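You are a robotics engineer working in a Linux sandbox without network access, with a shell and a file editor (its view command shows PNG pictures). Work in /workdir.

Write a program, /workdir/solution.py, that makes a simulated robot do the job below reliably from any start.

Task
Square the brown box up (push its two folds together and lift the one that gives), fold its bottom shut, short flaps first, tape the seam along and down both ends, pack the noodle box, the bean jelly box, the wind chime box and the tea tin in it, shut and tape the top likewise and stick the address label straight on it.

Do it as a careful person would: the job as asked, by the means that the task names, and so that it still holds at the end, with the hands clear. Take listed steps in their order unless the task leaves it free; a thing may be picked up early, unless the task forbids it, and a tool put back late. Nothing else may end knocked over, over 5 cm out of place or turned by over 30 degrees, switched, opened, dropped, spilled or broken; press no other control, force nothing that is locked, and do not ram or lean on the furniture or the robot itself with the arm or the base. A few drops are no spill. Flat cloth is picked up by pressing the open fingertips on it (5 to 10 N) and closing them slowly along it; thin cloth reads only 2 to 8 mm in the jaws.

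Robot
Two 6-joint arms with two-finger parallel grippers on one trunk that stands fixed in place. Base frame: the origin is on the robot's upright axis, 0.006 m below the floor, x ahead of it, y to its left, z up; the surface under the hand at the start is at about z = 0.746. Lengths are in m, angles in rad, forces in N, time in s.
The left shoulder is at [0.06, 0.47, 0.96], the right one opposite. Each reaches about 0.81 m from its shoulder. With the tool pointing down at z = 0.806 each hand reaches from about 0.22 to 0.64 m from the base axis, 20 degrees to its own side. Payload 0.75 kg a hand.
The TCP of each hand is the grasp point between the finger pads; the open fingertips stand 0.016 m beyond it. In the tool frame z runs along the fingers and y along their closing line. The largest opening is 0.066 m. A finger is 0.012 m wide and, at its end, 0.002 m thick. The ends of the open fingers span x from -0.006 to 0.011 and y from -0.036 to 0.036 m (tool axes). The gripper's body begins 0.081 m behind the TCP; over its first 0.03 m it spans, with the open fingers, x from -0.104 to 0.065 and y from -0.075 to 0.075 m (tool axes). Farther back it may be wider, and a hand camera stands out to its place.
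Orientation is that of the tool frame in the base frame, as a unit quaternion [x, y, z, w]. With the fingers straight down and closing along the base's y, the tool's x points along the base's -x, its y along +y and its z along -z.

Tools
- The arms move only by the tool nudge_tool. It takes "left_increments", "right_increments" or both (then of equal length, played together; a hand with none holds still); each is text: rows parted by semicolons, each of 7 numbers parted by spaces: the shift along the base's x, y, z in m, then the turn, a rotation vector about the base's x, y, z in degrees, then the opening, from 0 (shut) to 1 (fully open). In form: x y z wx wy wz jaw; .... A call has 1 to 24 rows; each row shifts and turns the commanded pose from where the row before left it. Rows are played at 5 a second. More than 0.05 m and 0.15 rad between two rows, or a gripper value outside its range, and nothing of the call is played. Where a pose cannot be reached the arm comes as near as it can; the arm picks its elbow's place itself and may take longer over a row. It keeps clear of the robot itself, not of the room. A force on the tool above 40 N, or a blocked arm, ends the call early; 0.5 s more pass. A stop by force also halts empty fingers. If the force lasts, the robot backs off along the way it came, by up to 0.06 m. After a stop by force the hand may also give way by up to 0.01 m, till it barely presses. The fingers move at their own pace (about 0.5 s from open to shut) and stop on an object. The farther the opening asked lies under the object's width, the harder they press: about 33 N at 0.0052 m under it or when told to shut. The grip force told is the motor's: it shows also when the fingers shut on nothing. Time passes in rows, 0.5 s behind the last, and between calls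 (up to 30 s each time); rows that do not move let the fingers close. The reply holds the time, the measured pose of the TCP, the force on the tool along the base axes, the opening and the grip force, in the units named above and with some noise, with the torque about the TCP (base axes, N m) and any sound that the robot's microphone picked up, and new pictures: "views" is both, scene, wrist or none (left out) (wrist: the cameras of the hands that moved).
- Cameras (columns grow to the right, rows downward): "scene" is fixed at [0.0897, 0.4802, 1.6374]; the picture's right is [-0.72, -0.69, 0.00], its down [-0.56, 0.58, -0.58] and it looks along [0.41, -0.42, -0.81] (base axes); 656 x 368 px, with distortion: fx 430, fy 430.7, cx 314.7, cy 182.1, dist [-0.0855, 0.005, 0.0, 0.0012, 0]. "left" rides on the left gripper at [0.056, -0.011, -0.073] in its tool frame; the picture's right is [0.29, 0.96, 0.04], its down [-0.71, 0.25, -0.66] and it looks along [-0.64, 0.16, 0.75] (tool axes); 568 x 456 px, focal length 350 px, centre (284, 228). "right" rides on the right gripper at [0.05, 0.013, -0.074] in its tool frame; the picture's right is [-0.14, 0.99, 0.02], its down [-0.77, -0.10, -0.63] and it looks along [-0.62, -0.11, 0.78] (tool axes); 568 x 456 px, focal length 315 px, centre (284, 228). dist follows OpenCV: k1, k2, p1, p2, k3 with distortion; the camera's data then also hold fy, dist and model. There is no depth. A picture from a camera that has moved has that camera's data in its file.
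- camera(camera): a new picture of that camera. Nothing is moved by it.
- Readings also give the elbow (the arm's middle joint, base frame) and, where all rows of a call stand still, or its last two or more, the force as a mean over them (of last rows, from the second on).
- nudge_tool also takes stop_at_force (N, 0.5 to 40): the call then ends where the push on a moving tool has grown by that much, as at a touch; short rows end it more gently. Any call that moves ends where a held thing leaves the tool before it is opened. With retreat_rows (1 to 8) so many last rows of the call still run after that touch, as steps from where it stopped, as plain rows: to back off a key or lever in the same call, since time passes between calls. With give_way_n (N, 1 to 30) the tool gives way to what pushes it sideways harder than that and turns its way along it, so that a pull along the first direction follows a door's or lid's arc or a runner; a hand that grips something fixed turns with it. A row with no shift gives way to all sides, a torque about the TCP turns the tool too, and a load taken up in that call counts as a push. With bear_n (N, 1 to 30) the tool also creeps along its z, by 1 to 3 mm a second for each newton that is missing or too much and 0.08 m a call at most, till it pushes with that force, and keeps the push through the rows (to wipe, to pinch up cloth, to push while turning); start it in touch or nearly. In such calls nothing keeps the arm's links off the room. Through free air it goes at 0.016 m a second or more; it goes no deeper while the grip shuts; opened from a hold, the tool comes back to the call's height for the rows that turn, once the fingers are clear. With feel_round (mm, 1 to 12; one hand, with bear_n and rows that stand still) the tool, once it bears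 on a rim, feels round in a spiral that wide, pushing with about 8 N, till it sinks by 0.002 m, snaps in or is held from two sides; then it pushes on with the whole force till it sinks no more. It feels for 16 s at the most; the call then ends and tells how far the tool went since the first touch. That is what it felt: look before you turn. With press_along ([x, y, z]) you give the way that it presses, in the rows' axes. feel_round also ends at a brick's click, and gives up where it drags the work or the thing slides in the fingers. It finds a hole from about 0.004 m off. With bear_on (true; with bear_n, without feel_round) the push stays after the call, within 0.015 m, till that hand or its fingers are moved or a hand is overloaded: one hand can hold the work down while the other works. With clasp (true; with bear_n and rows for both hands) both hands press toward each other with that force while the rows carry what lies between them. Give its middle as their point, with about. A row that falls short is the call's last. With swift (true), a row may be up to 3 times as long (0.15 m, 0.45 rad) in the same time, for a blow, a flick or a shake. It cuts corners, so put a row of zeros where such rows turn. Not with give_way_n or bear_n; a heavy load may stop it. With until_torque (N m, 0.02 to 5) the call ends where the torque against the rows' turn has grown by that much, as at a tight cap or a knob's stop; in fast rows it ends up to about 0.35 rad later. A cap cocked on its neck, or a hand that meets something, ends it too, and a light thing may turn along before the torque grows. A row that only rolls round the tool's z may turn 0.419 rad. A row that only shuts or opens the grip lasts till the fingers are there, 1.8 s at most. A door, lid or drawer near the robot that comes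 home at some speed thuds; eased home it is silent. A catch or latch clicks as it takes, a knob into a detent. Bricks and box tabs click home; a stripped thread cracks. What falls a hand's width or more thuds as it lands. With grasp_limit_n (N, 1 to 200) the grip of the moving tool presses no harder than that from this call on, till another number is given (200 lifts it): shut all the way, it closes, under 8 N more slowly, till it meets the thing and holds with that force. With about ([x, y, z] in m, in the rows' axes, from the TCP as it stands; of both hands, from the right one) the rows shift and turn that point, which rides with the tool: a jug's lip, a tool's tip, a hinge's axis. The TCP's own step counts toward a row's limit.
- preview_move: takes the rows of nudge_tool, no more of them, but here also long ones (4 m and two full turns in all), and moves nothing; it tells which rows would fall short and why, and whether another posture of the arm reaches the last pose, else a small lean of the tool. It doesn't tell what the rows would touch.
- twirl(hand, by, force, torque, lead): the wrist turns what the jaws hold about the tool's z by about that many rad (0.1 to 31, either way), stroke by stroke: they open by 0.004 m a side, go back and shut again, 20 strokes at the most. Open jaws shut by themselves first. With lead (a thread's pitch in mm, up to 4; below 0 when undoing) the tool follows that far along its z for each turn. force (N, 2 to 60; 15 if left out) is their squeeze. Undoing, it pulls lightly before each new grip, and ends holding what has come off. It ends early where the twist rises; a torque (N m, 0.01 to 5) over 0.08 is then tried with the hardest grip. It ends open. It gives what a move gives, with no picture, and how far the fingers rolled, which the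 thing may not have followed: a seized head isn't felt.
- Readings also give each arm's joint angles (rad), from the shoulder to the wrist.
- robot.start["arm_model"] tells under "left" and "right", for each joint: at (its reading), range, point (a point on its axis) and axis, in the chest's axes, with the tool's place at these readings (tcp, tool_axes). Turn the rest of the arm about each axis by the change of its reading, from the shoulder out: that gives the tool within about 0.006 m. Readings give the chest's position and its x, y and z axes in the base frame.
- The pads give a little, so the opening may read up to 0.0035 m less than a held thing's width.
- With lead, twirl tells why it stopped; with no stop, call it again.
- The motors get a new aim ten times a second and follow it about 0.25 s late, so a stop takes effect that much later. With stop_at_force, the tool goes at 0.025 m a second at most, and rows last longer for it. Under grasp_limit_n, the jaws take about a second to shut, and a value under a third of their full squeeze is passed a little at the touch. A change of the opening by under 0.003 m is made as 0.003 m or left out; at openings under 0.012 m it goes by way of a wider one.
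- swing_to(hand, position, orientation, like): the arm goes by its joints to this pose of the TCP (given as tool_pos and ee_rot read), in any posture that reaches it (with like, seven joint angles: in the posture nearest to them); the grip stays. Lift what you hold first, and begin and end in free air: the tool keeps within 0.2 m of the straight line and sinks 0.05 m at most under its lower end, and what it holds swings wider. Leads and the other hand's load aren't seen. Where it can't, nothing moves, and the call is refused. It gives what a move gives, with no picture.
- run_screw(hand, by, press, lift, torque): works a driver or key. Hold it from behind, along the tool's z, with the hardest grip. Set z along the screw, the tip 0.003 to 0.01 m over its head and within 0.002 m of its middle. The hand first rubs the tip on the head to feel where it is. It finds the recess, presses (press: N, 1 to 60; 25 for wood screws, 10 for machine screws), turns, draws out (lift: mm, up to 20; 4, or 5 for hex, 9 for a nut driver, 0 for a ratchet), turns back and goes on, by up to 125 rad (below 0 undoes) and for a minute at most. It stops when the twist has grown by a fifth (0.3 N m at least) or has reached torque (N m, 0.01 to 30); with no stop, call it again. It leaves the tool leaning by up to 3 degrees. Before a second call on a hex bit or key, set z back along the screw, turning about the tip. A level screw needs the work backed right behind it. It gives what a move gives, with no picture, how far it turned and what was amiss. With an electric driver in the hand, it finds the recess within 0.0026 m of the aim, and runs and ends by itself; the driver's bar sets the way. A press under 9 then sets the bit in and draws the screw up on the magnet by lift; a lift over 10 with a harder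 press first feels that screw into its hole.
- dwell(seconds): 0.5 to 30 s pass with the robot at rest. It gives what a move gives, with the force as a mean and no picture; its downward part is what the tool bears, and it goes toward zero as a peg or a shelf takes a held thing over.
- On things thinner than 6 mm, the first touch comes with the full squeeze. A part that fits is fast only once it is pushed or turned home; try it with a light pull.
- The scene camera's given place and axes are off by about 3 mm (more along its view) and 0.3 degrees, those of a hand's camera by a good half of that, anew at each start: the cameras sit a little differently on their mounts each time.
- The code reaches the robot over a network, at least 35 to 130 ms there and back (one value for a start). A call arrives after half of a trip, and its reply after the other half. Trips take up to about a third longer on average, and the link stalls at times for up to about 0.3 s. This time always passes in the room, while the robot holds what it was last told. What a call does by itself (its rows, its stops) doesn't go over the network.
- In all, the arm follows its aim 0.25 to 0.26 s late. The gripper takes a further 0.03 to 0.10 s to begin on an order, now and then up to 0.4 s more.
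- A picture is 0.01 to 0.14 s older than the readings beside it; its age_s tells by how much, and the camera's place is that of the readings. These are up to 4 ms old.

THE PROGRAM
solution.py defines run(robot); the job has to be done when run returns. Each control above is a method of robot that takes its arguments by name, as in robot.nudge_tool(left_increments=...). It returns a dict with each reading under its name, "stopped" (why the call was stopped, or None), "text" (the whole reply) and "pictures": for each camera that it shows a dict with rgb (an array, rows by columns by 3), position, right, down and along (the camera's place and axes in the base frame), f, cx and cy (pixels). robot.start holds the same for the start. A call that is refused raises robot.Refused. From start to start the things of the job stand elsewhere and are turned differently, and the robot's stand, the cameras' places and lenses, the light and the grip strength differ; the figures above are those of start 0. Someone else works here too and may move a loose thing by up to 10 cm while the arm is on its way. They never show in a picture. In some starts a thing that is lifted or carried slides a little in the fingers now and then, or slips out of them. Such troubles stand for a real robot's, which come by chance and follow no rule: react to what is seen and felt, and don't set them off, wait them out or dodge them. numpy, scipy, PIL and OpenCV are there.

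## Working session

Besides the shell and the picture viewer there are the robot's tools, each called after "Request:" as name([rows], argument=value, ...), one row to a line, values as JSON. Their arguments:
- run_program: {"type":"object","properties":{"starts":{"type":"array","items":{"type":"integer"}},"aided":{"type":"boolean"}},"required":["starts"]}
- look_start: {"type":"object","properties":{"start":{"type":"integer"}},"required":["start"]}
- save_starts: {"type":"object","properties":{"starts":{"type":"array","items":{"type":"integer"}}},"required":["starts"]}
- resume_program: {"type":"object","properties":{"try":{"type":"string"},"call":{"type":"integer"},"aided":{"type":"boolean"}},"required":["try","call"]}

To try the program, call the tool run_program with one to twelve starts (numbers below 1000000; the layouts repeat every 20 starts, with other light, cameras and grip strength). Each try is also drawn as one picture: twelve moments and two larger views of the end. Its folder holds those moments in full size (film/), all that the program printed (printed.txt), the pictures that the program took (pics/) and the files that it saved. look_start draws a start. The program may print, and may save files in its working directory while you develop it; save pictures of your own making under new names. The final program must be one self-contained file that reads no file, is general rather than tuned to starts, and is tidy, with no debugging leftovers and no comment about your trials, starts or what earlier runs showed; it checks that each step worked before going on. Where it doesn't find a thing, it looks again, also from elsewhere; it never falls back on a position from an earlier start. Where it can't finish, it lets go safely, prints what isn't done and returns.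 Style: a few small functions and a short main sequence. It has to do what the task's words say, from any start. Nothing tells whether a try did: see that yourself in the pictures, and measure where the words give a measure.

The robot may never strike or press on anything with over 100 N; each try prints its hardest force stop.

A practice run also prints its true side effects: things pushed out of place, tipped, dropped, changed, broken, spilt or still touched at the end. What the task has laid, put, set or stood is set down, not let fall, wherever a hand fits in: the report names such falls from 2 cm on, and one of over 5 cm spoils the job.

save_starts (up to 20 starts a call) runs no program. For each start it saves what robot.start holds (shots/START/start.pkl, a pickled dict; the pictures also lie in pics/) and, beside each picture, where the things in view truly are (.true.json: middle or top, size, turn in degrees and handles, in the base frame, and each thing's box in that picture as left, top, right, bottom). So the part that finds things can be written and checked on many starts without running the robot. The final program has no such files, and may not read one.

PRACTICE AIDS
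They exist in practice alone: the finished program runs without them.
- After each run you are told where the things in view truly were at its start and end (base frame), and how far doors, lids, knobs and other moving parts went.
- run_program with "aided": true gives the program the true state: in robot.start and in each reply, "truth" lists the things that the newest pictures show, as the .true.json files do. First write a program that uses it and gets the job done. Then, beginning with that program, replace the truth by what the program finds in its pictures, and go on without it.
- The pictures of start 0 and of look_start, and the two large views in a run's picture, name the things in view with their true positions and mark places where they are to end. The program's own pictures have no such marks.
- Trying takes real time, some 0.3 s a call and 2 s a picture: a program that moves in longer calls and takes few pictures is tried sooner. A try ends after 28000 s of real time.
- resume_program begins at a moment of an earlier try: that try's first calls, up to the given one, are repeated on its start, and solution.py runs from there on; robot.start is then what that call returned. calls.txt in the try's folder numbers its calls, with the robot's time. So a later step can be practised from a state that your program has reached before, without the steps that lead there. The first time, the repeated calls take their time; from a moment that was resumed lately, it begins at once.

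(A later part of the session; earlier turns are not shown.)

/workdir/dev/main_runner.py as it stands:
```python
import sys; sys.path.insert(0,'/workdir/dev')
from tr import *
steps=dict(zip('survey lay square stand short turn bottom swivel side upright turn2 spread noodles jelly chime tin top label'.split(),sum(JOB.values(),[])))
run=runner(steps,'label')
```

```bash
cd /workdir && cat src/e_bench.py src/f_hands.py
```

```text
# ---------------------------------------------------------------- looking

CEILING = 0.085  # nothing loose stands higher on the table; the hands travel above it
DEPTH = 0.47  # of the part of the table that is worked on
SWING = 0.165  # the radius that the box needs to be turned round
SPOTS = {"left": [(0.43, 0.0), (0.35, 0.3), (0.58, 0.3), (0.42, 0.48)], "right": [(0.43, -0.06), (0.33, -0.33), (0.52, -0.42)]}


def slight(change):
    return pose(change[:3], rot(change[3:]))


class Bench(Motion):
    """The robot with what it knows of the table and of the things on it."""

    def __init__(self, robot):
        super().__init__(robot)
        self.table = shift(0.3, 0, 0.746)  # a pose on its front edge, with x inward
        self.clutter = np.zeros((1, 3))  # places where the table was not seen to be bare
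        self.box, self.things = None, {}
        self.gun_place = None  # where the tape gun is to be put back, while it is away from there
        self.scene_camera = Block(camera_pose(robot.start["pictures"]["scene"]), vec(0.12, 0.06, 0.06))
        self.scene_error, self.greys = BASE, {}

    def room(self):
        """The robot's platform, the scene camera, the back of the table and the wall on its left."""
        return [span(BASE, (-0.4, -0.6, 0), (0.178, 0.6, 0.83)), self.scene_camera,
                span(self.table, (DEPTH + 0.02, -1, 0), (1, 1, 0.3)), span(self.table, (-1, 0.61, 0), (1, 1, 1))]

    def top(self, height=0.0):
        return span(self.table, (0, -1, -0.3), (1, 1, height))

    def loose(self, but=None):
        return [block for kind, thing in self.things.items() if kind is not but for block in thing.blocks()]

    def carton(self):
        return self.box.blocks() if self.box else []

    @cached_property
    def work_spot(self):
        """The place nearest to the robot where the box can be turned round on the table."""
        def drawback(spot):
            return norm(spot - wanted) - 4 * clearance(vec(*spot, self.table[2, 3])[None], self.things[LABEL].blocks(), SWING)

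        wanted = vec(max(0.44, self.table[0, 3] + 0.135), -0.025)
        return min((wanted + (x, y) for x in np.arange(0, 0.04, 0.01) for y in np.arange(-0.06, 0.06, 0.01)), key=drawback)

    def headroom(self, T):
        """How far a hand at T has to rise to be above all that is around it, with what it holds."""
        near = [block for block in self.carton() if block.gaps(T[None, :3, 3]) < 0.15]
        return max(max(block.corners[:, 2].max() for block in near + [self.top(CEILING)]) + 0.07 - T[2, 3], 0.04)

    def reach(self, arm, plan):
        """Bring the hand to the first pose of a plan."""
        if plan.cost > 2:
            raise Trouble(f"the {arm.name} hand has no room or no reach")
        arm.opening = arm.opening if arm.cargo else plan.opening
        self.travel(arm, plan.q, self.room() + self.carton() + [self.top(CEILING)])

    def snap(self, arm=None):
        """A picture by a hand's camera or by the scene camera."""
        name = arm.name if arm else "scene"
        self.wait(0.5)
        view = View(self.robot.camera(camera=name)["pictures"][name], self.arms, arm)
        view.correct(self.scene_error)
        self.greys[name] = (self.greys.get(name, [np.ones((1, 3))]) + [view.table_grey(self.table[2, 3])])[:10]
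        view.white = np.median(np.vstack(self.greys[name]), axis=0)
        return view

    def look(self, arm, target, side=0, elevation=55, distance=0.33, roll=0):
        """A picture of a point, taken about so far round from the arm's own direction and so steeply."""
        def way_of(opening, aside, steeper, farther):
            bearing = np.degrees(np.arctan2(*(target - arm.shoulder)[1::-1])) + (side + aside) * arm.sign
            gaze = (turn(Z, bearing) @ turn(Y, elevation + steeper))[:3, 0]
            eye = pointing(target - (distance + farther) * gaze, gaze, np.cross(Z, gaze)) @ turn(Z, roll * arm.sign)
            return [eye @ inv(pointing(arm.camera[:3, 3], (0.005, 0, 0.03) - arm.camera[:3, 3], Y))]

        other = self.other(arm)
        blocks = self.room() + self.carton() + [self.top(CEILING + 0.02)] + other.blocks(other.q)
        self.reach(arm, arm.choose(way_of, blocks, opening=[OPEN], aside=(0, 15, -15, 30, -30), steeper=(0, -8, 8, -16, 20, 32),
                                   farther=(0, 0.04, 0.08)))
        return self.snap(arm)

    def scan(self):
        """Pictures of the whole table."""
        views = []
        for arm in self.free_arms():
            views += [self.look(arm, vec(*spot, self.table[2, 3]), 0, 62, 0.43) for spot in SPOTS[arm.name]]
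            self.park(arm)
        return views + [self.snap()]

    def park(self, arm):
        self.reach(arm, Plan(0, PARKED, None, OPEN, None))

    def calibrate(self, views):
        """Find the flat box, and learn from pictures of it how far off the joints' readings and the cameras are."""
        flat = span(shift(0, 0, self.table[2, 3]), (-0.195, -0.13, 0), (0.195, 0.13, 0.01))
        x, y, yaw = search(views, [(flat, BROWN)], [view.hidden() for view in views], range(-180, 0, 4))[0]
        close = []
        for arm in self.arms:
            for side, elevation, roll in ((45, 55, -30), (0, 45, -90), (0, 52, 0), (-45, 55, 30), (0, 45, 90)):
                close.append(self.look(arm, vec(x, y, flat.T[2, 3]), side, elevation, 0.36, roll))
            self.park(arm)
        close.append(self.snap())

        def blocks_of(values):
            self.scene_error = slight(values[4:10])
            for arm, errors in zip(self.arms, values[10:].reshape(2, 12)):
                arm.offset, arm.mount_error = errors[:6], slight(errors[6:])
            for view in close:
                view.correct(self.scene_error)
            return lying_carton(*values[:4], 2).blocks()

        per_arm = [0.025, 0.004, 0.004, 0.05, 0.03, 0.04, 0.0015, 0.0015, 0.0025, 0.003, 0.003, 0.003]
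        doubt = vec(0.02, 0.02, 0.012, 5, 0.003, 0.003, 0.005, 0.005, 0.005, 0.005, *per_arm * 2)
        result = fit(close, blocks_of, vec(x, y, self.table[2, 3], yaw, *[0] * 30), doubt, BROWN,
                     [view.hidden() for view in close], (70, 40, 20, 8, 4, 2))
        blocks_of(result.values)
        for view in views:
            view.correct(self.scene_error)
        self.box, self.table = lying_carton(*result.values[:4], 2), shift(self.table[0, 3], 0, result.values[2])
        return result

    def find_edge(self, views):
        """Find the table's front edge, before which the floor shows dark."""
        seen = from_above(views, dark, [view.hidden() for view in views], self.table[2, 3])
        darkness = np.nansum(seen - 0.5, 0) / (np.isfinite(seen).sum(0) + 0.5) * (np.abs(MAP[..., 1]) < 0.42)
        yaws, depths = np.arange(-15, 16), np.arange(0, 0.5, MAP_CELL)
        before = np.cumsum([np.histogram(MAP @ turn(Z, yaw)[:3, 0], depths, weights=darkness)[0] for yaw in yaws], axis=1)
        i, j = np.unravel_index(before.argmax(), before.shape)
        self.table = turn(Z, yaws[i]) @ shift(depths[j + 1], 0, self.table[2, 3])

    def locate(self, kind, views, near=None):
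        """The likeliest place of a thing in the views, and the share of its outline that agrees with it."""
        inward = apply(inv(self.table), MAP)[..., 0]
        allowed = (0 < inward) & (inward < DEPTH)
        if near:
            allowed &= np.linalg.norm(MAP[..., :2] - near.T[:2, 3], axis=2) < 0.15
        marks = [(block.moved(shift(0, 0, self.table[2, 3])), colour) for block, colour in kind.marks]
        places = search(views, marks, [view.hidden() for view in views], kind.yaws, allowed)
        return max((self.refine(Thing(kind, level(x, y, self.table[2, 3], yaw), kind.size), views) for x, y, yaw in places),
                   key=lambda found: found[1])

    def refine(self, thing, views, size_doubt=0.05, reaches=(16, 10, 5, 3, 2)):
        def thing_of(values):
            return Thing(kind, level(*values[:2], thing.T[2, 3], values[2]), values[3:])

        kind = thing.kind
        result = fit(views, lambda values: thing_of(values).body(),
                     vec(*thing.T[:2, 3], yaw_of(thing.T), *thing.size), vec(0.015, 0.015, 15, *kind.size * size_doubt),
                     kind.colour, [view.hidden() for view in views], reaches, kind.merged)
        return thing_of(result.values), result.share

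    def find(self, kind):
        """Look closely at a thing: where it was, then from other sides, then wherever a scan shows it."""
        for sides in ((-25, 25), (50, 0), (-25, 25), (-50, 0)):
            old = self.things[kind]
            arm = self.nearest_arm(old.T)
            views = [self.look(arm, old.T[:3, 3] + 0.03 * Z, side, 58, 0.3) for side in sides]
            self.things[kind], share = self.locate(kind, views, old)
            if share > 0.62:
                return self.things[kind]
            self.things[kind] = self.locate(kind, self.scan())[0] if sides[0] > 0 else old
        raise Trouble(f"the {kind.name} is not to be found")

    def free_arms(self):
        return [arm for arm in self.arms if not (arm.busy or arm.cargo)]

    def nearest_arm(self, T):
        return min(self.free_arms(), key=lambda arm: norm(T[:3, 3] - arm.shoulder))

    def find_box(self, corner=0.1, flaps=0.1):
        """Look at the box, which is about as expected, from both sides. The arguments tell how unsure its angles are."""
        def box_of(values):
            T = shift(*values[:2], 0) @ pose(old.T[:3, 3]) @ turn(Z, values[2]) @ pose(0, old.T[:3, :3])
            return Carton(T, old.corner + values[3], old.upper + values[4:8], old.lower + values[8:]).resting(self.table[2, 3])

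        def blocks_of(values):
            return box_of(values).blocks()

        old, views, guess = self.box, [], np.zeros(12)
        doubt, colour = vec(0.02, 0.02, 8, corner, *[flaps] * 4, *[3] * 4), either(BROWN, ORANGE)
        for side, elevation in ((0, 45), (25, 35), (-25, 55)):
            views += [self.look(arm, box_of(guess).T[:3, 3], side, elevation, 0.38) for arm in self.free_arms()] + [self.snap()]
            hidden = [view.hidden(self.loose()) for view in views]
            if side:
                guess = rough_fit(views, blocks_of, doubt * (8, 8, 5, 4, 8, 8, 8, 8, 1, 1, 1, 1), colour, hidden)
            fit_from = partial(fit, views, blocks_of, doubt=doubt, colour=colour, hidden=hidden, reaches=(40, 24, 12, 6, 3, 2))
            result = fit_from(guess)
            if result.share < 0.85:
                result = max(result, fit_from(result.values), key=lambda result: result.share)
            if result.share > 0.7:
                self.box = box_of(result.values)
                return self.box
        raise Trouble("the box is not as it should be")

    def survey(self):
        """Find the table and everything on it."""
        for arm in self.arms:
            self.swing(arm, PARKED)
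        for _ in range(3):
            views = self.scan()
            if self.calibrate(views).share > 0.7:
                break
        else:
            raise Trouble("the flat box is not to be found")
        self.find_edge(views)
        for kind in (*GOODS, GUN, LABEL):
            self.things[kind], share = self.locate(kind, views)
            if share < 0.5:
                self.find(kind)
        self.find_clutter(views)

    def find_clutter(self, views):
        """Note where the table is not seen to be bare: evenly grey, all the way from its front edge or from the box."""
        def bare(view):
            shade = cv2.GaussianBlur(np.log(view.lightness + 0.05), (0, 0), 1.2)
            even = (cv2.morphologyEx(shade, cv2.MORPH_GRADIENT, np.ones((5, 5))) < 0.05) & (view.tint[1] < 0.14)
            patches = cv2.connectedComponents(cv2.erode(np.uint8(even), np.ones((5, 5))))[1]
            start = view.cover([block.corners for block in surely_table]) > 0
            return np.where(start.any(), np.isin(patches, patches[start]) & (patches > 0), np.nan)

        known, cells = self.loose() + self.carton(), MAP + self.table[2, 3] * Z
        surely_table = [span(self.table, (0.02, y, 0), (0.04, y + 0.1, 0)) for y in np.arange(-0.5, 0.4, 0.1)]
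        surely_table.append(Block(self.box.T, vec(0.3, 0, 0.35)))
        seen = from_above(views, bare, [view.hidden(known) for view in views], self.table[2, 3])
        gaps = np.min([block.gaps(np.vstack(cells)) for block in known], axis=0).reshape(seen[0].shape)
        covered = np.uint8((np.nansum(seen - 0.3, 0) <= 0) & (gaps > 0.025))
        self.clutter = cells[cv2.morphologyEx(covered, cv2.MORPH_OPEN, np.ones((13, 13))) > 0][::3]


# ---------------------------------------------------------------- taking and putting things

ABOVE = CEILING + 0.03


def raised(T, height):
    return shift(0, 0, height) @ T


def hold_on(thing, spin):
    """The level frame at the place where the fingertips take a thing."""
    return thing.T @ shift(thing.kind.hold(thing.size)) @ turn(Z, spin)


def grasp(hold, pitch, roll=0, along=0):
    return tip_at(hold @ turn(X, roll), (along, 0, 0), (sin(pitch), 0, -cos(pitch)), Y)


def over(arm, T, height):
    """The pose so high over T; near the end of its reach the hand leans back there."""
    tip = pose((T @ TIP)[:3, 3])
    lean = np.interp(norm(apply(raised(T, height), -HAND * Z) - arm.shoulder), (0.51, 0.58), (0, 16))
    return raised(tip @ turn(unit(np.cross(tip[:3, 3] - arm.shoulder, Z)), lean) @ inv(tip) @ T, height)


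def take(bench, arm, kind, plan):
    """Check from close by that a thing is still there, and shut the fingers on it."""
    if not bench.other(arm).busy:
        bench.park(bench.other(arm))
    bench.reach(arm, plan)
    thing, (spin, pitch, roll, along) = bench.things[kind], (plan.choice.get(name, 0) for name in ("spin", "pitch", "roll", "along"))
    bench.go(arm, raised(grasp(hold_on(thing, spin), pitch, roll, along), 0.045))
    bench.settle(arm)
    seen, share = bench.refine(thing, [bench.snap(arm)], 0.001, (30, 16, 8, 4, 3))
    if share < 0.4 or max(apart(seen.T, thing.T) / (0.012, 0.12)) > 1:
        raise Missed(f"the {kind.name} has moved")
    T = grasp(hold_on(seen, spin), pitch, roll, along)
    bench.go(arm, raised(T, 0.032), speed=0.05)
    bench.settle(arm)
    bench.go(arm, T, speed=0.04)
    bench.grip([arm], 0, kind.force)
    squarely = spin if kind is TIN else round(spin / 90) * 90
    arm.carry(seen.moved(inv(grasp(hold_on(seen, squarely), pitch, 0, along))))
    if abs(arm.width - np.ptp(arm.cargo[-1].corners[:, 1])) > 0.006:
        raise Missed(f"the fingers did not shut well on the {kind.name}")
    bench.things[kind] = seen


def release(bench, arm, T, opening):
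    """Let go of what the hand holds, which has come to rest with the tool at T."""
    bench.grip([arm], opening)
    bench.things[arm.held.kind] = arm.held.moved(T).lying()
    arm.carry()


def let_go(bench, arm):
    """Open the hand and draw it back and up."""
    arm.carry()
    bench.grip([arm], min(arm.width + 0.012, OPEN))
    arm.busy, back = False, raised(arm.aim @ shift(0, 0, -0.04), 0.01)
    with suppress(Trouble):
        bench.go(arm, back, speed=0.06)
        bench.go(arm, over(arm, back, bench.headroom(back)))


def again(bench, attempt, *arguments):
    """Make an attempt at handling a thing, and make it anew where the thing was missed."""
    for last in (False, False, False, True):
        try:
            return attempt(bench, *arguments)
        except Missed:
            if last:
                raise
            let_go(bench, min(bench.arms, key=lambda arm: (arm.busy, not arm.cargo, arm.at[2, 3])))


def way_to_move(bench, thing, moves):
    """The arm and the best plan for moving a thing. Each move is a function from its hold to where that may go."""
    def way_of(opening, spin, pitch, roll, along, move):
        here, there = grasp(hold_on(thing, spin), pitch, roll, along), grasp(move(hold_on(thing, spin)), pitch, 0, along)
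        return [over(arm, here, ABOVE), here, over(arm, there, bench.headroom(there)), raised(there, 0.04), there]

    def plan_for(along):
        return arm.choose(way_of, bench.room() + beside, bench.carton() + bench.loose() + [bench.top()], [2] * (kind is not GUN),
                          opening=kind.openings(thing.size), spin=kind.spins, pitch=kind.pitches, roll=(0, 12, -12),
                          along=[along], move=moves)

    kind, arm = thing.kind, bench.nearest_arm(thing.T)
    beside = [block for block in bench.loose(kind) if not bench.box.holds(block)]
    plan = plan_for(0)
    if plan.cost > 1.3 and kind in (NOODLES, JELLY):
        plan = min(plan, plan_for(-0.033), key=lambda plan: plan.cost)
    return arm, plan


def put(bench, arm, way, opening):
    """Bring what the hand holds down by a way of three poses, and leave it there."""
    if arm.held.kind is not GUN:
        bench.reach(arm, Plan(0, arm.effort(way)[1], way, opening, None))
        bench.go(arm, way[1], speed=0.07)
        bench.settle(arm)
    bench.go(arm, raised(way[2], -0.003), speed=0.03)
    release(bench, arm, way[2], min(opening, arm.width + 0.012))
    bench.go(arm, way[1], way[0], speed=0.07)


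def transfer(bench, kind, arm, plan):
    """Lift a thing over to another place; the heavy gun is slid there."""
    take(bench, arm, kind, plan)
    if kind is not GUN:
        bench.go(arm, raised(arm.aim, 0.035), plan.way[0], speed=0.05)
    put(bench, arm, plan.way[2:], plan.opening)


def obstacles(bench, kind):
    """What a thing that is set down on the table has to keep away from."""
    return bench.loose(kind) + bench.carton() + bench.room() + [span(bench.table, (-1, -1, -1), (-0.01, 1, 1))]


def opened_box(bench):
    """The box as it will stand to be packed."""
    return Carton(level(*bench.work_spot, bench.table[2, 3] + TOP, ASLANT), 90, (-38, -50) * 2, (90,) * 4)


def on_spot(bench, thing):
    """How far a thing reaches into the room that the box needs on its work spot."""
    return SWING - clearance(vec(*bench.work_spot, thing.T[2, 3])[None], thing.blocks(), SWING)


def slide_gun(bench, points):
    """Move the gun just out of the way of a hand that is to pass through the points."""
    gun, others = bench.find(GUN), obstacles(bench, GUN)
    bench.gun_place = bench.gun_place or gun
    own = np.vstack([block.skin for block in gun.blocks()])
    avoided = np.vstack([points[points[:, 2] < own[:, 2].max() + 0.01], bench.clutter])
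    steps = [vec(cos(bearing), sin(bearing), 0) * length for bearing in range(0, 360, 15) for length in np.arange(0.02, 0.15, 0.015)]
    steps.sort(key=lambda step: norm(step) - 20 * min(clearance(avoided - step, gun.blocks()) + 0.01,
                                                      clearance(own + step, others), 0.022))
    transfer(bench, GUN, *way_to_move(bench, gun, [shift(step).dot for step in steps[:3]]))


def set_aside(bench, kind, points=np.zeros((1, 3))):
    """Move a thing to where it is easy to get at, and out of the way of a hand that is to pass through the points."""
    def drawback(T):
        room, there = Block(T @ shift(0, 0, 0.085), vec(thing.size[0], 0.1, 0.17)), thing._replace(T=T)
        return (0.1 * abs(norm(T[:2, 3] - shoulder) - 0.4) + 0.002 * np.sum(there.blocks()[0].gaps(bench.clutter) < 0.002)
                + 2 * on_spot(bench, there) - clearance(room.skin, others, 0.05) - 3 * clearance(points, there.blocks(), 0.025))

    thing = bench.find(kind)
    shoulder, others = bench.nearest_arm(thing.T).shoulder[:2], obstacles(bench, kind) + opened_box(bench).blocks()
    places = [min((level(*shoulder, bench.table[2, 3], -np.sign(shoulder[1]) * bearing) @ level(out, 0, 0, yaw)
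                   for bearing in range(-8, 50, 4)), key=drawback)
              for out in np.arange(0.25, 0.56, 0.025) for yaw in (0, -30, 30, -60, 60)]
    places.sort(key=drawback)
    moves = [lambda hold, T=T: T @ shift(kind.hold(thing.size)) for T in places[:25] if drawback(T) < drawback(places[0]) + 0.03]
    transfer(bench, kind, *way_to_move(bench, thing, moves))


def make_room(bench, points):
    points = points[points[:, 2] < bench.table[2, 3] + CEILING]
    for kind, thing in bench.things.items():
        if kind is not LABEL and len(points) and not bench.box.holds(thing) and clearance(points, thing.blocks()) < 0.006:
            again(bench, slide_gun, points) if kind is GUN else again(bench, set_aside, kind, points)


Each = namedtuple("Each", "left right")  # a stage that differs between the hands


def prepare(bench, hands, stages, **ranges):
    """Bring the hands to the first of some stages; hands[arm](arm, *stage, **choice) is the pose of each at a stage.

    For each hand the choice from the ranges is made that suits all stages best, and things that are in the way even
    so are first set aside. The result is a function that takes the hands on through stages, in step.
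    """
    def way_of(arm, through, **choice):
        return [hands[arm](arm, *getattr(stage, arm.name, stage), **choice) for stage in through]

    def best(arm, blocks):
        return arm.choose(partial(way_of, arm, stages), bench.room() + blocks, [bench.top()], **ranges)

    def advance(further, speed=0.07):
        bench.move({arm: way_of(arm, further, **choices[arm]) for arm in hands}, speed)

    for arm in hands:
        if best(arm, bench.loose()).cost > 0.6:
            plan = best(arm, bench.things[LABEL].blocks())
            make_room(bench, np.vstack([arm.hand_points(T, plan.opening) for T in densely(plan.way)]))
    choices = {}
    for arm in hands:
        plan = best(arm, bench.loose())
        bench.reach(arm, plan)
        choices[arm] = plan.choice
    return advance
```

```bash
cd /workdir && cat src/h_tape.py src/i_label.py src/j_main.py; cat mk.sh main_runner.py
```

```text
# ---------------------------------------------------------------- taping

DOWN_ENDS = 0.049  # how far the roller goes down each end
CANT = 0.035  # of the roller on the ends, which keeps the gun's side plate off the card


def way_to_lift(bench, gun):
    """The way down to the gun's handle and up again. Held flat, the gun would sag in the fingers, so its nose trails on the table."""
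    def way_of(opening, spin, pitch):
        way = []
        for tilt in (0, 12, 24, 36, 48):
            move = nose @ turn(np.cross(Z, outward), tilt) @ inv(nose)
            lowest = min(block.corners[:, 2].min() for block in gun.moved(move).blocks())
            T = raised(move @ grasp(hold_on(gun, spin), pitch), gun.T[2, 3] - lowest)
            way.append(shift(-outward * max(norm(apply(T, -HAND * Z) - arm.shoulder) - 0.45, 0) * ramp(tilt, 0, 30)) @ T)
        return [raised(way[0], ABOVE)] + way + [raised(way[-1], 0.05)]

    arm, nose = bench.right, pose((gun.T @ ROLLER.T)[:3, 3])
    outward = unit((hold_on(gun, 0)[:3, 3] - arm.shoulder) * (1, 1, 0))
    return arm.choose(way_of, bench.loose(GUN), opening=[0.04], spin=GUN.spins, pitch=[0])


def held_out(q, bend):
    """A posture in which the hand points level and the gun cannot sag, with the wrist rolled as in q."""
    return vec(0.3, -0.1, 1.6, -1.4, bend, q[5])


def check_gun(bench, from_left=False):
    """See how the gun sits in the fingers, since it may have slid or sagged in them."""
    def held(values):
        return gun.moved(TIP @ slight(values) @ inv(grasp(hold_on(gun, 180), 0) @ TIP))

    def blocks_of(values):
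        return [block.moved(arm.at @ held(values).T) for block in (ROLL, HANDLE, ROLLER)]

    arm, gun, views = bench.right, bench.things[GUN], [bench.snap(bench.right)]
    hidden = [views[0].cover([span(arm.at @ TIP, (-0.007, -0.02, -0.024), (0.015, 0.02, 0.021)).corners]) > 0]
    if from_left:
        views.append(bench.snap(bench.left))
        hidden.append(views[1].hidden(bench.carton(), cargo=False))
    result = max((fit(views, blocks_of, vec(0.003, 0, 0, 0, sag, 0), vec(0.008, 0.001, 0.002, 0.01, 0.1, 0.03), GUN.colour, hidden,
                      (40, 20, 10, 5, 3)) for sag in (0, -0.2, -0.45)), key=lambda result: result.share)
    if result.share < 0.3:
        raise Missed("the tape gun does not sit well in the fingers")
    arm.carry(held(result.values * (1, 0, 1, 0, 1, 0)))


def take_gun(bench):
    arm, plan = bench.right, way_to_lift(bench, bench.find(GUN))
    take(bench, arm, GUN, plan)
    bench.gun_place = bench.gun_place or bench.things[GUN]
    bench.go(arm, *plan.way[2:], speed=0.06)
    for bend in (1.6, -0.6):
        bench.travel(arm, held_out(arm.goal, bend), [])
    check_gun(bench)


def put_gun(bench):
    arm, plan = bench.right, way_to_lift(bench, bench.gun_place)
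    q = arm.follow(plan.way, plan.q)[-1]
    bench.reach(arm, plan._replace(q=held_out(q, -0.6), cost=0))
    for posture in (held_out(q, 1.6), q):
        bench.travel(arm, posture, [])
    bench.go(arm, *(raised(T, 0.008) for T in plan.way[:0:-1]), plan.way[1], speed=0.06)
    release(bench, arm, plan.way[1], plan.opening)
    bench.gun_place = None
    bench.go(arm, plan.way[0])


def hold_beside_seam(bench):
    """Move the left hand from astride the seam to the edge of the box, where the gun can pass it."""
    def way_of(opening, bearing, lean):
        T = tip_at(box.T @ level(-0.01, 0.066, TOP + 0.002, bearing), (0, 0, 0), (-sin(lean), 0, -cos(lean)), -Y)
        return [raised(T, 0.025), T]

    arm, box = bench.left, bench.box
    lane = span(box.T, (-0.4, -0.2, 0), (0.2, 0.045, 0.4))
    plan = arm.choose(way_of, [lane], opening=[0], bearing=(135, 125, 145, 115), lean=(42, 50, 58))
    bench.go(arm, raised(arm.at, 0.025), speed=0.06)
    arm.opening = plan.opening
    bench.travel(arm, plan.q, bench.carton())
    hold_down(bench, plan.way[1])


def twist_under(torque, squeeze):
    """How far the gun's handle turns between the fingers, which it pries apart."""
    twists = np.arange(20)
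    return np.interp(torque, squeeze * (0.025 + 0.022 * sin(twists)) / cos(twists) ** 2, twists)


def run_tape(bench):
    """Roll the tape up the far end, along the seam and down the near end, and part it there."""
    def on_box(x, z, side, lean, force, gap=0.0):
        """The tool pose, the push and the roller's place in the tool frame. The side is 0 on the far end and 90 on top."""
        outward = vec(cos(side), 0, sin(side))
        middle = vec(x, 0, TOP + z) + (ROLLER.size[0] / 2 + gap) * outward
        roller = box.T @ pointing(middle, -Y - CANT * cos(side) * X, X) @ turn(Z, lean)
        twist = twist_under(0.172 * force * (side == 0), arm.squeeze)
        T = roller @ inv(arm.held.T @ ROLLER.T) @ TIP @ turn(Z, twist) @ inv(TIP)
        return T, -force * box.T[:3, :3] @ outward, (inv(T) @ roller)[:3, 3]

    def roll(stages):
        """Go through the stages, and lead on where the tape's drag keeps the roller from the last one."""
        (T, _, point), (before, _, start) = on_box(*stages[-1]), on_box(*stages[-2])
        ahead, lead = unit(apply(T, point) - apply(before, start)), 0.0
        while lead < 0.025:
            bench.go(arm, *(shift(lead * ahead) @ arm.pressing(*on_box(*stage)) for stage in stages), speed=0.03)
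            lag = (apply(T, point) - apply(arm.at, point)) @ ahead
            if lag < 0.005:
                return
            lead, stages = lead + lag, stages[-1:]
        raise Trouble("the tape gun is stuck")

    def up(lean):
        return [[(END, 0.05, 0, lean, 0, 0.03), (END, -DOWN_ENDS, 0, lean, 0, 0.02), (END, -DOWN_ENDS, 0, lean, 0, 0.008)],
                [(END, z, 0, lean, 4.5) for z in np.linspace(-DOWN_ENDS, -0.005, 3)],
                [(END, 0, 0, lean, 0), (END, 0.022, 0, lean, 0)]]

    def onto(inset):
        return [(END - inset + 0.007, 0, 90, 2, 0, 0.008), (END - inset, 0, 90, 2, 0, 0.005), (END - inset, 0, 90, 2, 9)]

    def lands(inset):
        """Whether the roller comes down on the top, and not beyond its edge."""
        roll(onto(inset)[:2])
        bench.go(arm, arm.pressing(*on_box(*onto(inset)[2])), speed=0.03)
        height = (inv(box.T) @ arm.at @ arm.held.T @ ROLLER.T)[2, 3] - TOP
        print("landed", height)
        if height < 0.003:
            roll(up(2)[-1])
        return height >= 0.003

    arm, box = bench.right, bench.box
    along = [[(0.03, 0, 90, 3, 11), (-0.03, 0, 90, 12, 11), (-0.075, 0, 90, 24, 10), (0.006 - END, 0, 90, 36, 8)],
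             [(0.002 - END, 0, 90, 45, 1), (-END, 0, 135, 52, 0, 0.005), (-END, -0.019, 180, 57, 0, 0.006)],
             [(-END, -0.019, 180, 57, 6), (-END, 0.002 - DOWN_ENDS, 180, 52, 6)],
             [(-END, -DOWN_ENDS, 180, 50, 0), (-END, -0.04, 180, 42, 0, 0.02), (-END, 0.07, 180, 30, 0, 0.05)]]
    bench.grip([arm], 0, 24)
    plan = arm.choose(lambda opening, lean: [arm.pressing(*on_box(*stage)) for stage in sum(up(lean) + [onto(0.01)] + along, [])],
                      bench.room(), opening=[0], lean=(-3, -10, -20))
    bench.reach(arm, plan)
    check_gun(bench, from_left=True)
    for stages in up(plan.choice["lean"]):
        roll(stages)
    bench.grip([arm], 0)
    check_gun(bench, from_left=True)
    if not any(map(lands, (0.012, 0.02, 0.03))):
        raise Trouble("the tape gun does not get onto the box")
    roll([(0.085, 0, 90, 1, 10), (0.075, 0, 90, 0, 11)])
    hold_beside_seam(bench)
    for stages in along:
        roll(stages)


def is_taped(bench):
    """Whether tape is seen all along the seam and well down both ends."""
    def share(views, points):
        grid = apply(box.T, [points + y * Y for y in (-0.045, -0.008, 0.008, 0.045)])
        colours = np.log([sample(np.where(view.hidden()[..., None], np.nan, cv2.blur(view.rgb, (3, 3))), view.project(grid)) + 9
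                          for view in views])
        contrast = np.linalg.norm(colours[:, [1, 2]].mean(1) - colours[:, [0, 3]].mean(1), axis=2)
        print(np.fmax.reduce(contrast).round(2))
        return np.mean(np.fmax.reduce(contrast) > 0.09)

    box, shares, views = bench.find_box(), [], []
    for arm, side in zip(bench.arms, (-20, 55)):
        end = vec(arm.sign * END, 0, TOP)
        views.append(bench.look(arm, apply(box.T, end * 0.6), side, 40, 0.32))
        shares.append(share(views[-1:], np.linspace(end - 0.014 * Z, end - 0.04 * Z, 8)))
    return min(*shares, share(views, np.linspace((-0.105, 0, TOP), (0.105, 0, TOP), 22))) > 0.93


def tape_seam(bench):
    again(bench, take_gun)
    run_tape(bench)
    bench.go(bench.left, raised(bench.left.at, 0.04))
    bench.left.busy = False
    put_gun(bench)
    if not is_taped(bench):
        raise Trouble("the tape does not lie all along the seam")


# ---------------------------------------------------------------- the label

LABEL_PLACE = level(0, -0.039, TOP, -90)  # on the near flap, along the seam, as the leaflet shows


def on_label(sheet, y, z, pitch, spin):
    """The left hand at the near end of a label, with one finger over it and one under it."""
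    return tip_at(sheet, (0, y, z), (0, cos(pitch), -sin(pitch)), spin * Z)


def take_label(bench):
    def way_of(opening, pitch, spin):
        sheet = bench.things[LABEL].T @ SHEET.T
        return [on_label(sheet, y, z, pitch, spin) for y, z in ((-0.08, 0.075), (-0.075, 0.01), (-0.043, -0.002), (-0.06, 0.02), (-0.1, 0.11))]

    arm = bench.left
    bench.find(LABEL)
    plan = arm.choose(way_of, bench.room() + bench.carton() + bench.loose(LABEL), opening=[0.033], pitch=(25, 32, 40), spin=(1, -1))
    bench.reach(arm, plan)
    bench.go(arm, plan.way[1])
    bench.settle(arm)
    bench.go(arm, plan.way[2], speed=0.04)
    bench.grip([arm], 0)
    bench.go(arm, *plan.way[3:], speed=0.05)
    return plan.choice["spin"]


def label_error(bench, place, slope):
    """How the label lies against its place, with its far end on the box and its near end raised by about that slope."""
    def sheet(values):
        far_end = shift(SHEET.size * Y / 2)
        return [SHEET._replace(T=place @ level(*values[:2], 0.01 * sin(slope), values[2]) @ far_end @ turn(X, -values[3]) @ inv(far_end))]

    for side in (15, -15):
        view = bench.look(bench.right, place[:3, 3], side, 60, 0.3)
        result = fit([view], sheet, vec(0, 0, 0, slope), vec(0.012, 0.012, 10, 0.1 + slope / 10), LABEL.colour, [view.hidden()],
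                     (40, 20, 10, 5, 3))
        if result.share > 0.35:
            return level(*result.values[:2], 0, result.values[2])
    raise Missed("the label is not seen over the box")


def offer_label(bench, place):
    """Bring the label's far end down on its place. The result gives the hand's pose at a point along the label."""
    def hand(y, z):
        return on_label(aim, y, z, 30, spin)

    arm, spin, aim = bench.left, take_label(bench), place
    stages = (-0.05, 0.13), (-0.021, 0.07), (-0.023, 0.055), (-0.03, 0.04), (-0.035, 0.025)
    bench.reach(arm, arm.choose(lambda opening: [hand(*stage) for stage in stages], [], opening=[0]))
    for _ in range(3):
        bench.go(arm, *(hand(*stage) for stage in stages[1:]), speed=0.04)
        error = label_error(bench, place, 18)
        if max(np.abs(vec(*error[:2, 3], yaw_of(error))) / (0.005, 0.012, 2)) < 1:
            return hand
        bench.go(arm, hand(*stages[1]), speed=0.04)
        aim = aim @ inv(error)
    raise Trouble("the label does not come straight")


def stick_label(bench):
    """Hold the label's far end down, draw the fingers off its near end, and press it on all over."""
    def dab(x, y):
        T = tip_at(place, (x, y, 0), (-sin(30), 0, -cos(30)), -Y)
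        return [raised(T, 0.012), T, right.pressing(T, -7 * Z)]

    left, right = bench.arms
    place = bench.box.T @ LABEL_PLACE
    hand = again(bench, offer_label, place)
    above, *down = dab(0, 0.04)
    bench.reach(right, right.choose(lambda opening: [raised(above, 0.05), *down], [], opening=[0]))
    bench.go(right, *down, speed=0.04)
    bench.grip([left], 0.013)
    bench.go(left, hand(-0.047, 0.027), hand(-0.072, 0.03), hand(-0.14, 0.09), speed=0.04)
    for y, x in itertools.product(np.linspace(0.044, -0.044, 5), (-0.02, 0.02)):
        bench.go(right, raised(right.at, 0.01), *dab(x, y), speed=0.05)
    bench.go(right, raised(right.at, 0.05))
    if abs(yaw_of(label_error(bench, bench.find_box().T @ LABEL_PLACE, 0))) > 5:
        raise Trouble("the label is not straight")


# ---------------------------------------------------------------- the job

def seal_bottom(bench):
    fold_long_flaps(bench)
    tape_seam(bench)


def seal_top(bench):
    shut_top(bench)
    tape_seam(bench)


def withdraw(bench):
    """Put back what the hands hold, and take them clear of the work."""
    for arm in bench.arms[::-1]:
        if arm.held and arm.width > 0.01:
            bench.go(arm, raised(arm.aim, 0.04), speed=0.05)
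            if arm.held.kind is GUN:
                put_gun(bench)
            else:
                T = bench.things[arm.held.kind].T @ inv(arm.held.T)
                put(bench, arm, [over(arm, T, ABOVE), raised(T, 0.04), T], OPEN)
        let_go(bench, arm)
    for arm in bench.arms:
        with suppress(Trouble):
            bench.park(arm)


def find_box_anew(bench, likely):
    for box in likely:
        with suppress(Trouble):
            bench.box = box
            return bench.find_box(corner=12, flaps=8)
    raise Trouble("the box is not to be found")


def persist(bench, step):
    """Take a step. Where it does not work, let go, look at the box again and begin the step anew."""
    before = bench.box
    for last in (False, False, True):
        try:
            return step(bench)
        except Trouble:
            withdraw(bench)
            if last:
                raise
            if before:
                find_box_anew(bench, [bench.box, before])


JOB = {
    "finding the things": [Bench.survey],
    "squaring the box up": [lay_out_goods, square_up],
    "folding and taping the bottom": [stand_up, fold_short_flaps, turn_aslant, seal_bottom],
    "turning the box over": [swivel, lay_on_side, set_upright, turn_aslant, spread_flaps],
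    **{"packing the " + kind.name: [partial(pack, kind=kind)] for kind in GOODS},
    "shutting and taping the top": [seal_top],
    "sticking the label on": [stick_label],
}


def run(robot):
    bench, to_do = Bench(robot), list(JOB)
    try:
        while to_do:
            for step in JOB[to_do[0]]:
                persist(bench, step)
            to_do.pop(0)
        withdraw(bench)
    except Trouble as trouble:
        print(f"Stopped, because {trouble}. Not done: {', '.join(to_do) or 'nothing'}.")
#!/bin/bash
# mk.sh LASTSTEP 'extra python' : writes solution.py
cd /workdir; { head -n -1 dev/main_runner.py; echo "import tr"; echo "$2"; echo "run=runner(steps,'${1:-label}')"; } > solution.pycat: main_runner.py: No such file or directory
```

```bash
cd /workdir && cat dev/main_runner.py; cat dev/lab.py | head -150; cat src/d_things.py
```

```text
import sys; sys.path.insert(0,'/workdir/dev')
from tr import *
steps=dict(zip('survey lay square stand short turn bottom swivel side upright turn2 spread noodles jelly chime tin top label'.split(),sum(JOB.values(),[])))
run=runner(steps,'label')
"""Development helpers: loads src/*.py into this namespace, logs, truth."""
import glob, pickle, sys, traceback
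for _f in sorted(glob.glob('/workdir/src/*.py')):
    exec(compile(open(_f).read(), _f, 'exec'))
np.set_printoptions(precision=3, suppress=True, linewidth=200)
_log = None; DRY = False
def log(*a):
    global _log
    if _log is None: _log = open('log.txt', 'a')
    print(*a, file=_log, flush=True)
STD = ('clock','left_','right_','chest','left joints','right joints')
class Spy:
    """Counts calls and logs anything unusual in replies."""
    def __init__(s, robot, n=0): s._r = robot; s.n = n; s.start = robot.start; s.Refused = robot.Refused; s.truth = {}
    def __getattr__(s, name):
        def call(**kw):
            s.n += 1
            r = getattr(s._r, name)(**kw)
            extra = [l for l in r['text'].split('\n') if not l.startswith(STD+('stops so far',)) and l != 'taken']
            if 'left_torque' in r: print(s.n,r['clock'],*[v for a in('left','right') for k in('_joint angles','_contact_force','_torque') for v in r[a+k]],file=open('readings.txt','a'))
            if extra: log('  #', s.n, *extra)
            if r['pictures'] and 'truth' in r: s.fresh = {t['name']: t for t in r['truth']}; s.truth.update(s.fresh)
            return r
        return call
def box_state(spy, cams=('scene',)):
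    T = {}
    for c in cams: spy.camera(camera=c); T.update(spy.fresh)
    s = ' '.join(''.join(w[0] for w in n.split()[2:]) + '=%.0f' % t['now'] for n, t in sorted(T.items(), key=lambda k: k[0].split()[::-1]) if 'now' in t)
    b = T.get('brown box'); i = T.get('brown box inside')
    return f"[{spy.n}] {s} | " + (f"{b['centre']} {b['yaw']} {b['tilt']}" if b else '') + (f" in {i['top']} {i['yaw']}" if i else '')
def err(arm): return ((arm.at - arm.aim)[:3, 3] * 1000).round(1)
def ortho(v, T, xr, yr, res=0.0004, grid=0.02):
    """Picture resampled on the xy plane of pose T, x to the right and y up, with a grid."""
    xs = np.arange(*xr, res); ys = np.arange(*yr, res)[::-1]
    G = np.stack([*np.meshgrid(xs, ys), np.zeros((len(ys), len(xs)))], -1)
    im = np.nan_to_num(v.sample(v.project(apply(T, G)))).astype(np.uint8)[..., ::-1].copy()
    if grid:
        o = im.copy()
        for g in np.arange(np.ceil(xr[0]/grid), xr[1]/grid) * grid:
            c = int((g - xr[0]) / res); cv2.line(o, (c, 0), (c, len(ys)), (0, 255, 0) if abs(g) > 1e-6 else (0, 0, 255))
        for g in np.arange(np.ceil(yr[0]/grid), yr[1]/grid) * grid:
            r = int((ys[0] - g) / res); cv2.line(o, (0, r), (len(xs), r), (0, 255, 0) if abs(g) > 1e-6 else (0, 0, 255))
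        im = cv2.addWeighted(im, 0.7, o, 0.3, 0)
        for g in np.arange(np.ceil(xr[0]/grid), xr[1]/grid) * grid: cv2.putText(im, '%d' % round(g*1000), (int((g - xr[0]) / res) + 1, 10), 0, 0.35, (0, 0, 255))
        for g in np.arange(np.ceil(yr[0]/grid), yr[1]/grid) * grid: cv2.putText(im, '%d' % round(g*1000), (1, int((ys[0] - g) / res) - 1), 0, 0.35, (0, 0, 255))
    return im
import os
KINDS={k.name:k for k in (NOODLES,JELLY,CHIME,TIN,GUN,LABEL)}
class _P(pickle.Pickler):
    def persistent_id(s,o): return o.name if isinstance(o,Kind) else 'robot' if isinstance(o,Spy) else None
def unpickle(f,spy=None):
    u=pickle.Unpickler(open(f,'rb')); u.persistent_load=lambda n:KINDS.get(n,spy); return u.load()
def dump(o,f): _P(open(f,'wb')).dump(o)
def save(b, name):
    """Checkpoint: resume with resume_program(try, call=n)."""
    spy = b.robot; r = b.call('dwell',seconds=0.5)
    print(name, os.path.basename(os.getcwd()), spy.n, key(r), file=open('/workdir/ckpt/index.txt', 'a'))
    dump((b, spy.n, spy.truth, name), '/workdir/ckpt/%s.pkl' % key(r))
    log('CKPT', name, os.path.basename(os.getcwd()), spy.n, 't=%.0f'%r['clock'])
def key(r): return '%.1f_%.4f_%.4f_%.4f' % (r['clock'], sum(r['left_tool_pos']), sum(r['right_tool_pos']), sum(r['left_joint angles'])+sum(r['right_joint angles']))
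def load(robot):
    k = vec(*map(float, key(robot.start).split('_')))
    f = min(glob.glob('/workdir/ckpt/*.pkl'), key=lambda f: norm((vec(*map(float, os.path.basename(f)[:-4].split('_'))) - k) * (0.0001, 1, 1, .3)))
    spy=Spy(robot); b, spy.n, spy.truth, name = unpickle(f,spy)
    if norm(k-vec(*map(float, os.path.basename(f)[:-4].split('_'))))>.01: log('loaded', f, key(robot.start))
    for a in b.arms: a.read(robot.start)
    return b, name
def guard(f):
    def run(robot):
        try: f(robot)
        except Exception as e: log('FAIL',repr(e)[:200],'>'.join(f'{x.name}:{x.lineno}' for x in traceback.extract_tb(e.__traceback__) if '/src/' in x.filename or not isinstance(e,Trouble)))
    return run
def thing(spy,name):
    t=spy.truth.get(name,{}); return {k:t[k] for k in ('centre','yaw','tilt','handles','size') if k in t}
ROLLER0=vec(.1415,-.0505,.029)
def true_gun_in_hand(spy,R):
    """tool pose in the gun frame"""
    spy.camera(camera='right'); t=spy.truth['red tape gun']; c,h=apply(inv(R.at),[t['centre'],t['handles'][0]])
    x=unit((c-h)*(1,0,1)); T=pose((c[0],0.017,c[2]),np.column_stack([x,Y,np.cross(x,Y)]))@shift(0,0,-.029)
    return inv(T)
def true_flat(spy,name,cam='scene'):
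    spy.camera(camera=cam); t=spy.truth[name]; return level(*t['centre'][:2],t['foot_top_z'][0],t['yaw'])
def true_box(spy,cams=('scene',)):
    """frame: x left->right wall, y front->back, z toward the bottom flaps; returns T, a"""
    T={}
    for c in dict.fromkeys(cams+('left','right')):
        if c in cams or sum('brown box' in n for n in T)<5: spy.camera(camera=c); T.update(spy.fresh)
    if sum('brown box' in n for n in T)<3: return BASE,np.nan
    walls={k:T['brown box %s wall'%k] for k in ('left','right','back') if 'brown box %s wall'%k in T}
    a=np.mean([180-w['now'] if k=='back' else w['now'] for k,w in walls.items()]) if walls else 90
    s=vec(cos(a),sin(a),0); n=vec(sin(a),-cos(a),0)
    mid={'front':-.08*s-.002*Y,'back':.08*s+.002*Y,'left':-.115*X-.002*n,'right':.115*X+.002*n}
    P=[(mid['front'],T['brown box']['centre'])] if 'brown box' in T else []
    P+=[(mid[k],w['centre']) for k,w in walls.items()]
    for k in mid:
        for e,sg in (('bottom',1),('top',-1)):
            f=T.get(f'brown box {k} {e} flap')
            if f: P.append((mid[k]+sg*Z*(.0505 if k in('front','back') else .0465),f['pivot']))
    A,Bm=np.array(P).transpose(1,0,2); Rm=Rotation.align_vectors(Bm-Bm.mean(0),A-A.mean(0))[0].as_matrix()
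    return pose(Bm.mean(0)-Rm@A.mean(0),Rm),a
def ptxt(T): return f"{T[:3,3].round(3)} yaw {yaw_of(T):.1f} up {T[2,:3].round(2)}"
def ckpt(name,run):
    k=[l.split()[3] for l in open('/workdir/ckpt/index.txt') if l.split()[:2]==[name,run]][-1]
    b,n,truth,_=unpickle('/workdir/ckpt/%s.pkl'%k); b.truth=truth; return b
# ---------------------------------------------------------------- the things of the job

BROWN = tinted(36, 13, 0.26, 0.62)
CARD, FLAP = 0.004, 0.0813
SHORT, LONG = [0, 2], [1, 3]  # the walls, counted round the box from the one on its +x side
HALF = (0.115, 0.08, 0.115, 0.08)  # from the box's middle to the inside of each wall
HINGE = (0.0465, 0.0505, 0.0465, 0.0505)  # from the middle of each wall to its flaps
END, SIDE, TOP = HALF[0] + CARD, HALF[1] + CARD, HINGE[1] + CARD  # the outside of the shut box, from its middle
ACROSS = -90  # the yaw at which each hand has one end of the box before it
ASLANT = -37  # the yaw at which the right hand can go all along the seam


class Carton:
    """The brown box. Its x runs along the seams and its z toward the end that is being worked on."""

    def __init__(self, T, corner=2.0, upper=(0, 0, 0, 0), lower=(0, 0, 0, 0)):
        self.T, self.corner = T, corner  # the corner angle is 90 when the box is square
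        self.upper, self.lower = vec(*upper), vec(*lower)  # how far each flap is folded inward

    def wall(self, k):
        """The frame in the middle of a wall's inner face, with x outward."""
        if k in SHORT:
            return self.T @ turn(Z, 90 * k) @ level(HALF[k], 0, 0, self.corner - 90)
        return self.T @ turn(Z, 90 * k) @ shift(HALF[k] * sin(self.corner), -HALF[k] * cos(self.corner), 0)

    def walls(self):
        return [span(self.wall(k), (0, -HALF[k - 1], -HINGE[k]), (CARD, HALF[k - 1], HINGE[k])) for k in range(4)]

    def rim(self, k, end=1):
        return self.wall(k) @ shift(0, 0, end * HINGE[k])

    def hinge(self, k, end=1):
        """The frame in the middle of a flap's crease, with the flap along its z and x out of its outer face."""
        return self.rim(k, end) @ turn(Y, -self.upper[k] if end > 0 else self.lower[k])

    def flaps(self, end):
        return [span(self.hinge(k, end), (0, 0.0027 - HALF[k - 1], 0), (CARD, HALF[k - 1] - 0.0027, end * FLAP))
                for k in range(4)]

    def blocks(self):
        return self.walls() + self.flaps(1) + self.flaps(-1)

    def holds(self, thing):
        return self.lower.min() > 45 and np.all(np.abs((inv(self.T) @ thing.T)[:2, 3]) < HALF[:2])

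    def at(self, T):
        return Carton(T, self.corner, self.upper, self.lower)

    def resting(self, height):
        """The same box, raised or lowered so that it rests on that height."""
        return self.at(shift(0, 0, height - min(block.corners[:, 2].min() for block in self.blocks())) @ self.T)


def lying_carton(x, y, table, yaw, corner):
    return Carton(level(x, y, table + CARD + HALF[1] * sin(corner), yaw) @ turn(X, 90), corner)


BLUE, WINE = tinted(217, 12, 0.3), tinted(-1, 16, 0.27, 0.62)
CREAM = both(tinted(48, 16, 0.11, 0.3), lambda view: ramp(view.lightness, 0.4, 0.55))
GREEN, GOLD, MINT = tinted(103, 20, 0.2), tinted(52, 12, 0.25), tinted(145, 18, 0.15)
RED, ORANGE = tinted(2, 13, 0.62), tinted(35, 11, 0.75)


class Kind:
    """A loose thing. Its frame is on the table; the fingers close along its y."""

    size, yaws = vec(), range(0, 180, 5)
    spins, pitches = (0, 180), (0, 10, -10, 20, -20, 15, 25, 30, -30, 38, 45, 52, 60)  # how the hand may be turned and leant on it
    force, weight, merged = 12, 1.0, True

    def __init__(self, name, colour, **traits):
        self.__dict__.update(name=name, colour=colour, **traits)

    def bulk(self, size):
        """The room that it takes up."""
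        return [Block(shift(0, 0, size[2] / 2), size, CUBE if len(self.yaws) > 1 else DRUM)]

    def body(self, size):
        """The parts whose outline, in its colour, tells exactly where it is."""
        return self.bulk(size)

    @cached_property
    def marks(self):
        """The parts, with their colours, that tell it from other things."""
        return [(self.bulk(self.size)[0], filled(self.colour))]

    def hold(self, size):
        """Where the fingertips take it."""
        return vec(0, 0, size[2] - 0.018)

    def openings(self, size):
        return [min(size[1] + play, OPEN) for play in (0.015, 0.009)]


class Thing(namedtuple("Thing", "kind T size")):
    def blocks(self):
        return [block.moved(self.T) for block in self.kind.bulk(self.size)]

    def body(self):
        return [block.moved(self.T) for block in self.kind.body(self.size)]

    def moved(self, T):
        return self._replace(T=T @ self.T)

    def lying(self):
        return self._replace(T=level(*self.T[:3, 3], yaw_of(self.T)))


def patch(width, height, shape=CUBE):
    return Block(shift(0, 0, height), vec(width, width, 0), shape)


NOODLES = Kind("noodle box", BLUE, size=vec(0.17, 0.05, 0.032))
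JELLY = Kind("bean jelly box", WINE, size=vec(0.125, 0.044, 0.03))
CHIME = Kind("wind chime box", either(CREAM, white), size=vec(0.055, 0.055, 0.054), spins=(0, 90, 180, 270),
             yaws=range(0, 90, 5), marks=[(patch(0.054, 0.02), filled(CREAM)), (patch(0.024, 0.054), printed)], merged=False,
             body=lambda size: [Block(shift(0, 0, size[2] / 2), size), Block(shift(0, 0, size[2]), size * (1, 1, 0))])
TIN = Kind("tea tin", either(GREEN, GOLD), size=vec(0.05, 0.05, 0.07), spins=range(0, 360, 30), yaws=(0,),
           marks=[(patch(0.05, 0.015, DRUM), filled(GREEN)), (patch(0.05, 0.066, DRUM), filled(GOLD))])
GOODS = (NOODLES, JELLY, CHIME, TIN)

HANDLE = span(BASE, (-0.1524, -0.0267, 0.0153), (-0.0236, -0.0073, 0.0427))
ROLL = span(BASE, (-0.017, -0.045, 0.005), (0.091, 0.063, 0.054), DRUM)
HUB = span(BASE, (-0.001, -0.029, 0.054), (0.075, 0.047, 0.055), DRUM)
ROLLER = span(BASE, (0.1295, -0.0625, 0.003), (0.1535, -0.0385, 0.055), DRUM)
NOSE = span(BASE, (0.06, -0.055, 0.0), (0.14, -0.015, 0.055))
GUN = Kind("tape gun", either(RED, ORANGE), yaws=range(0, 360, 6), spins=(180, 175, 185, 170, 190), force=200, weight=4.7,
           marks=[(HUB, RED), (HANDLE, RED)], body=lambda size: [ROLL, HANDLE], openings=lambda size: [0.04],
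           bulk=lambda size: [ROLL, ROLLER, NOSE, HANDLE], hold=lambda size: vec(-0.033, -0.017, 0.021))

SHEET = span(BASE, (-0.038, -0.057, 0.075), (0.038, 0.057, 0.0755))
HEADER = span(BASE, (-0.038, 0.037, 0.075), (0.038, 0.057, 0.075))
FEEDER = span(BASE, (-0.06, -0.033, 0), (0.06, 0.085, 0.075))
LABEL = Kind("address label", either(white, MINT), yaws=range(0, 360, 6), body=lambda size: [SHEET],
             marks=[(SHEET, either(white, MINT)), (HEADER, MINT), (FEEDER, filled(dark))], bulk=lambda size: [SHEET, FEEDER])
```

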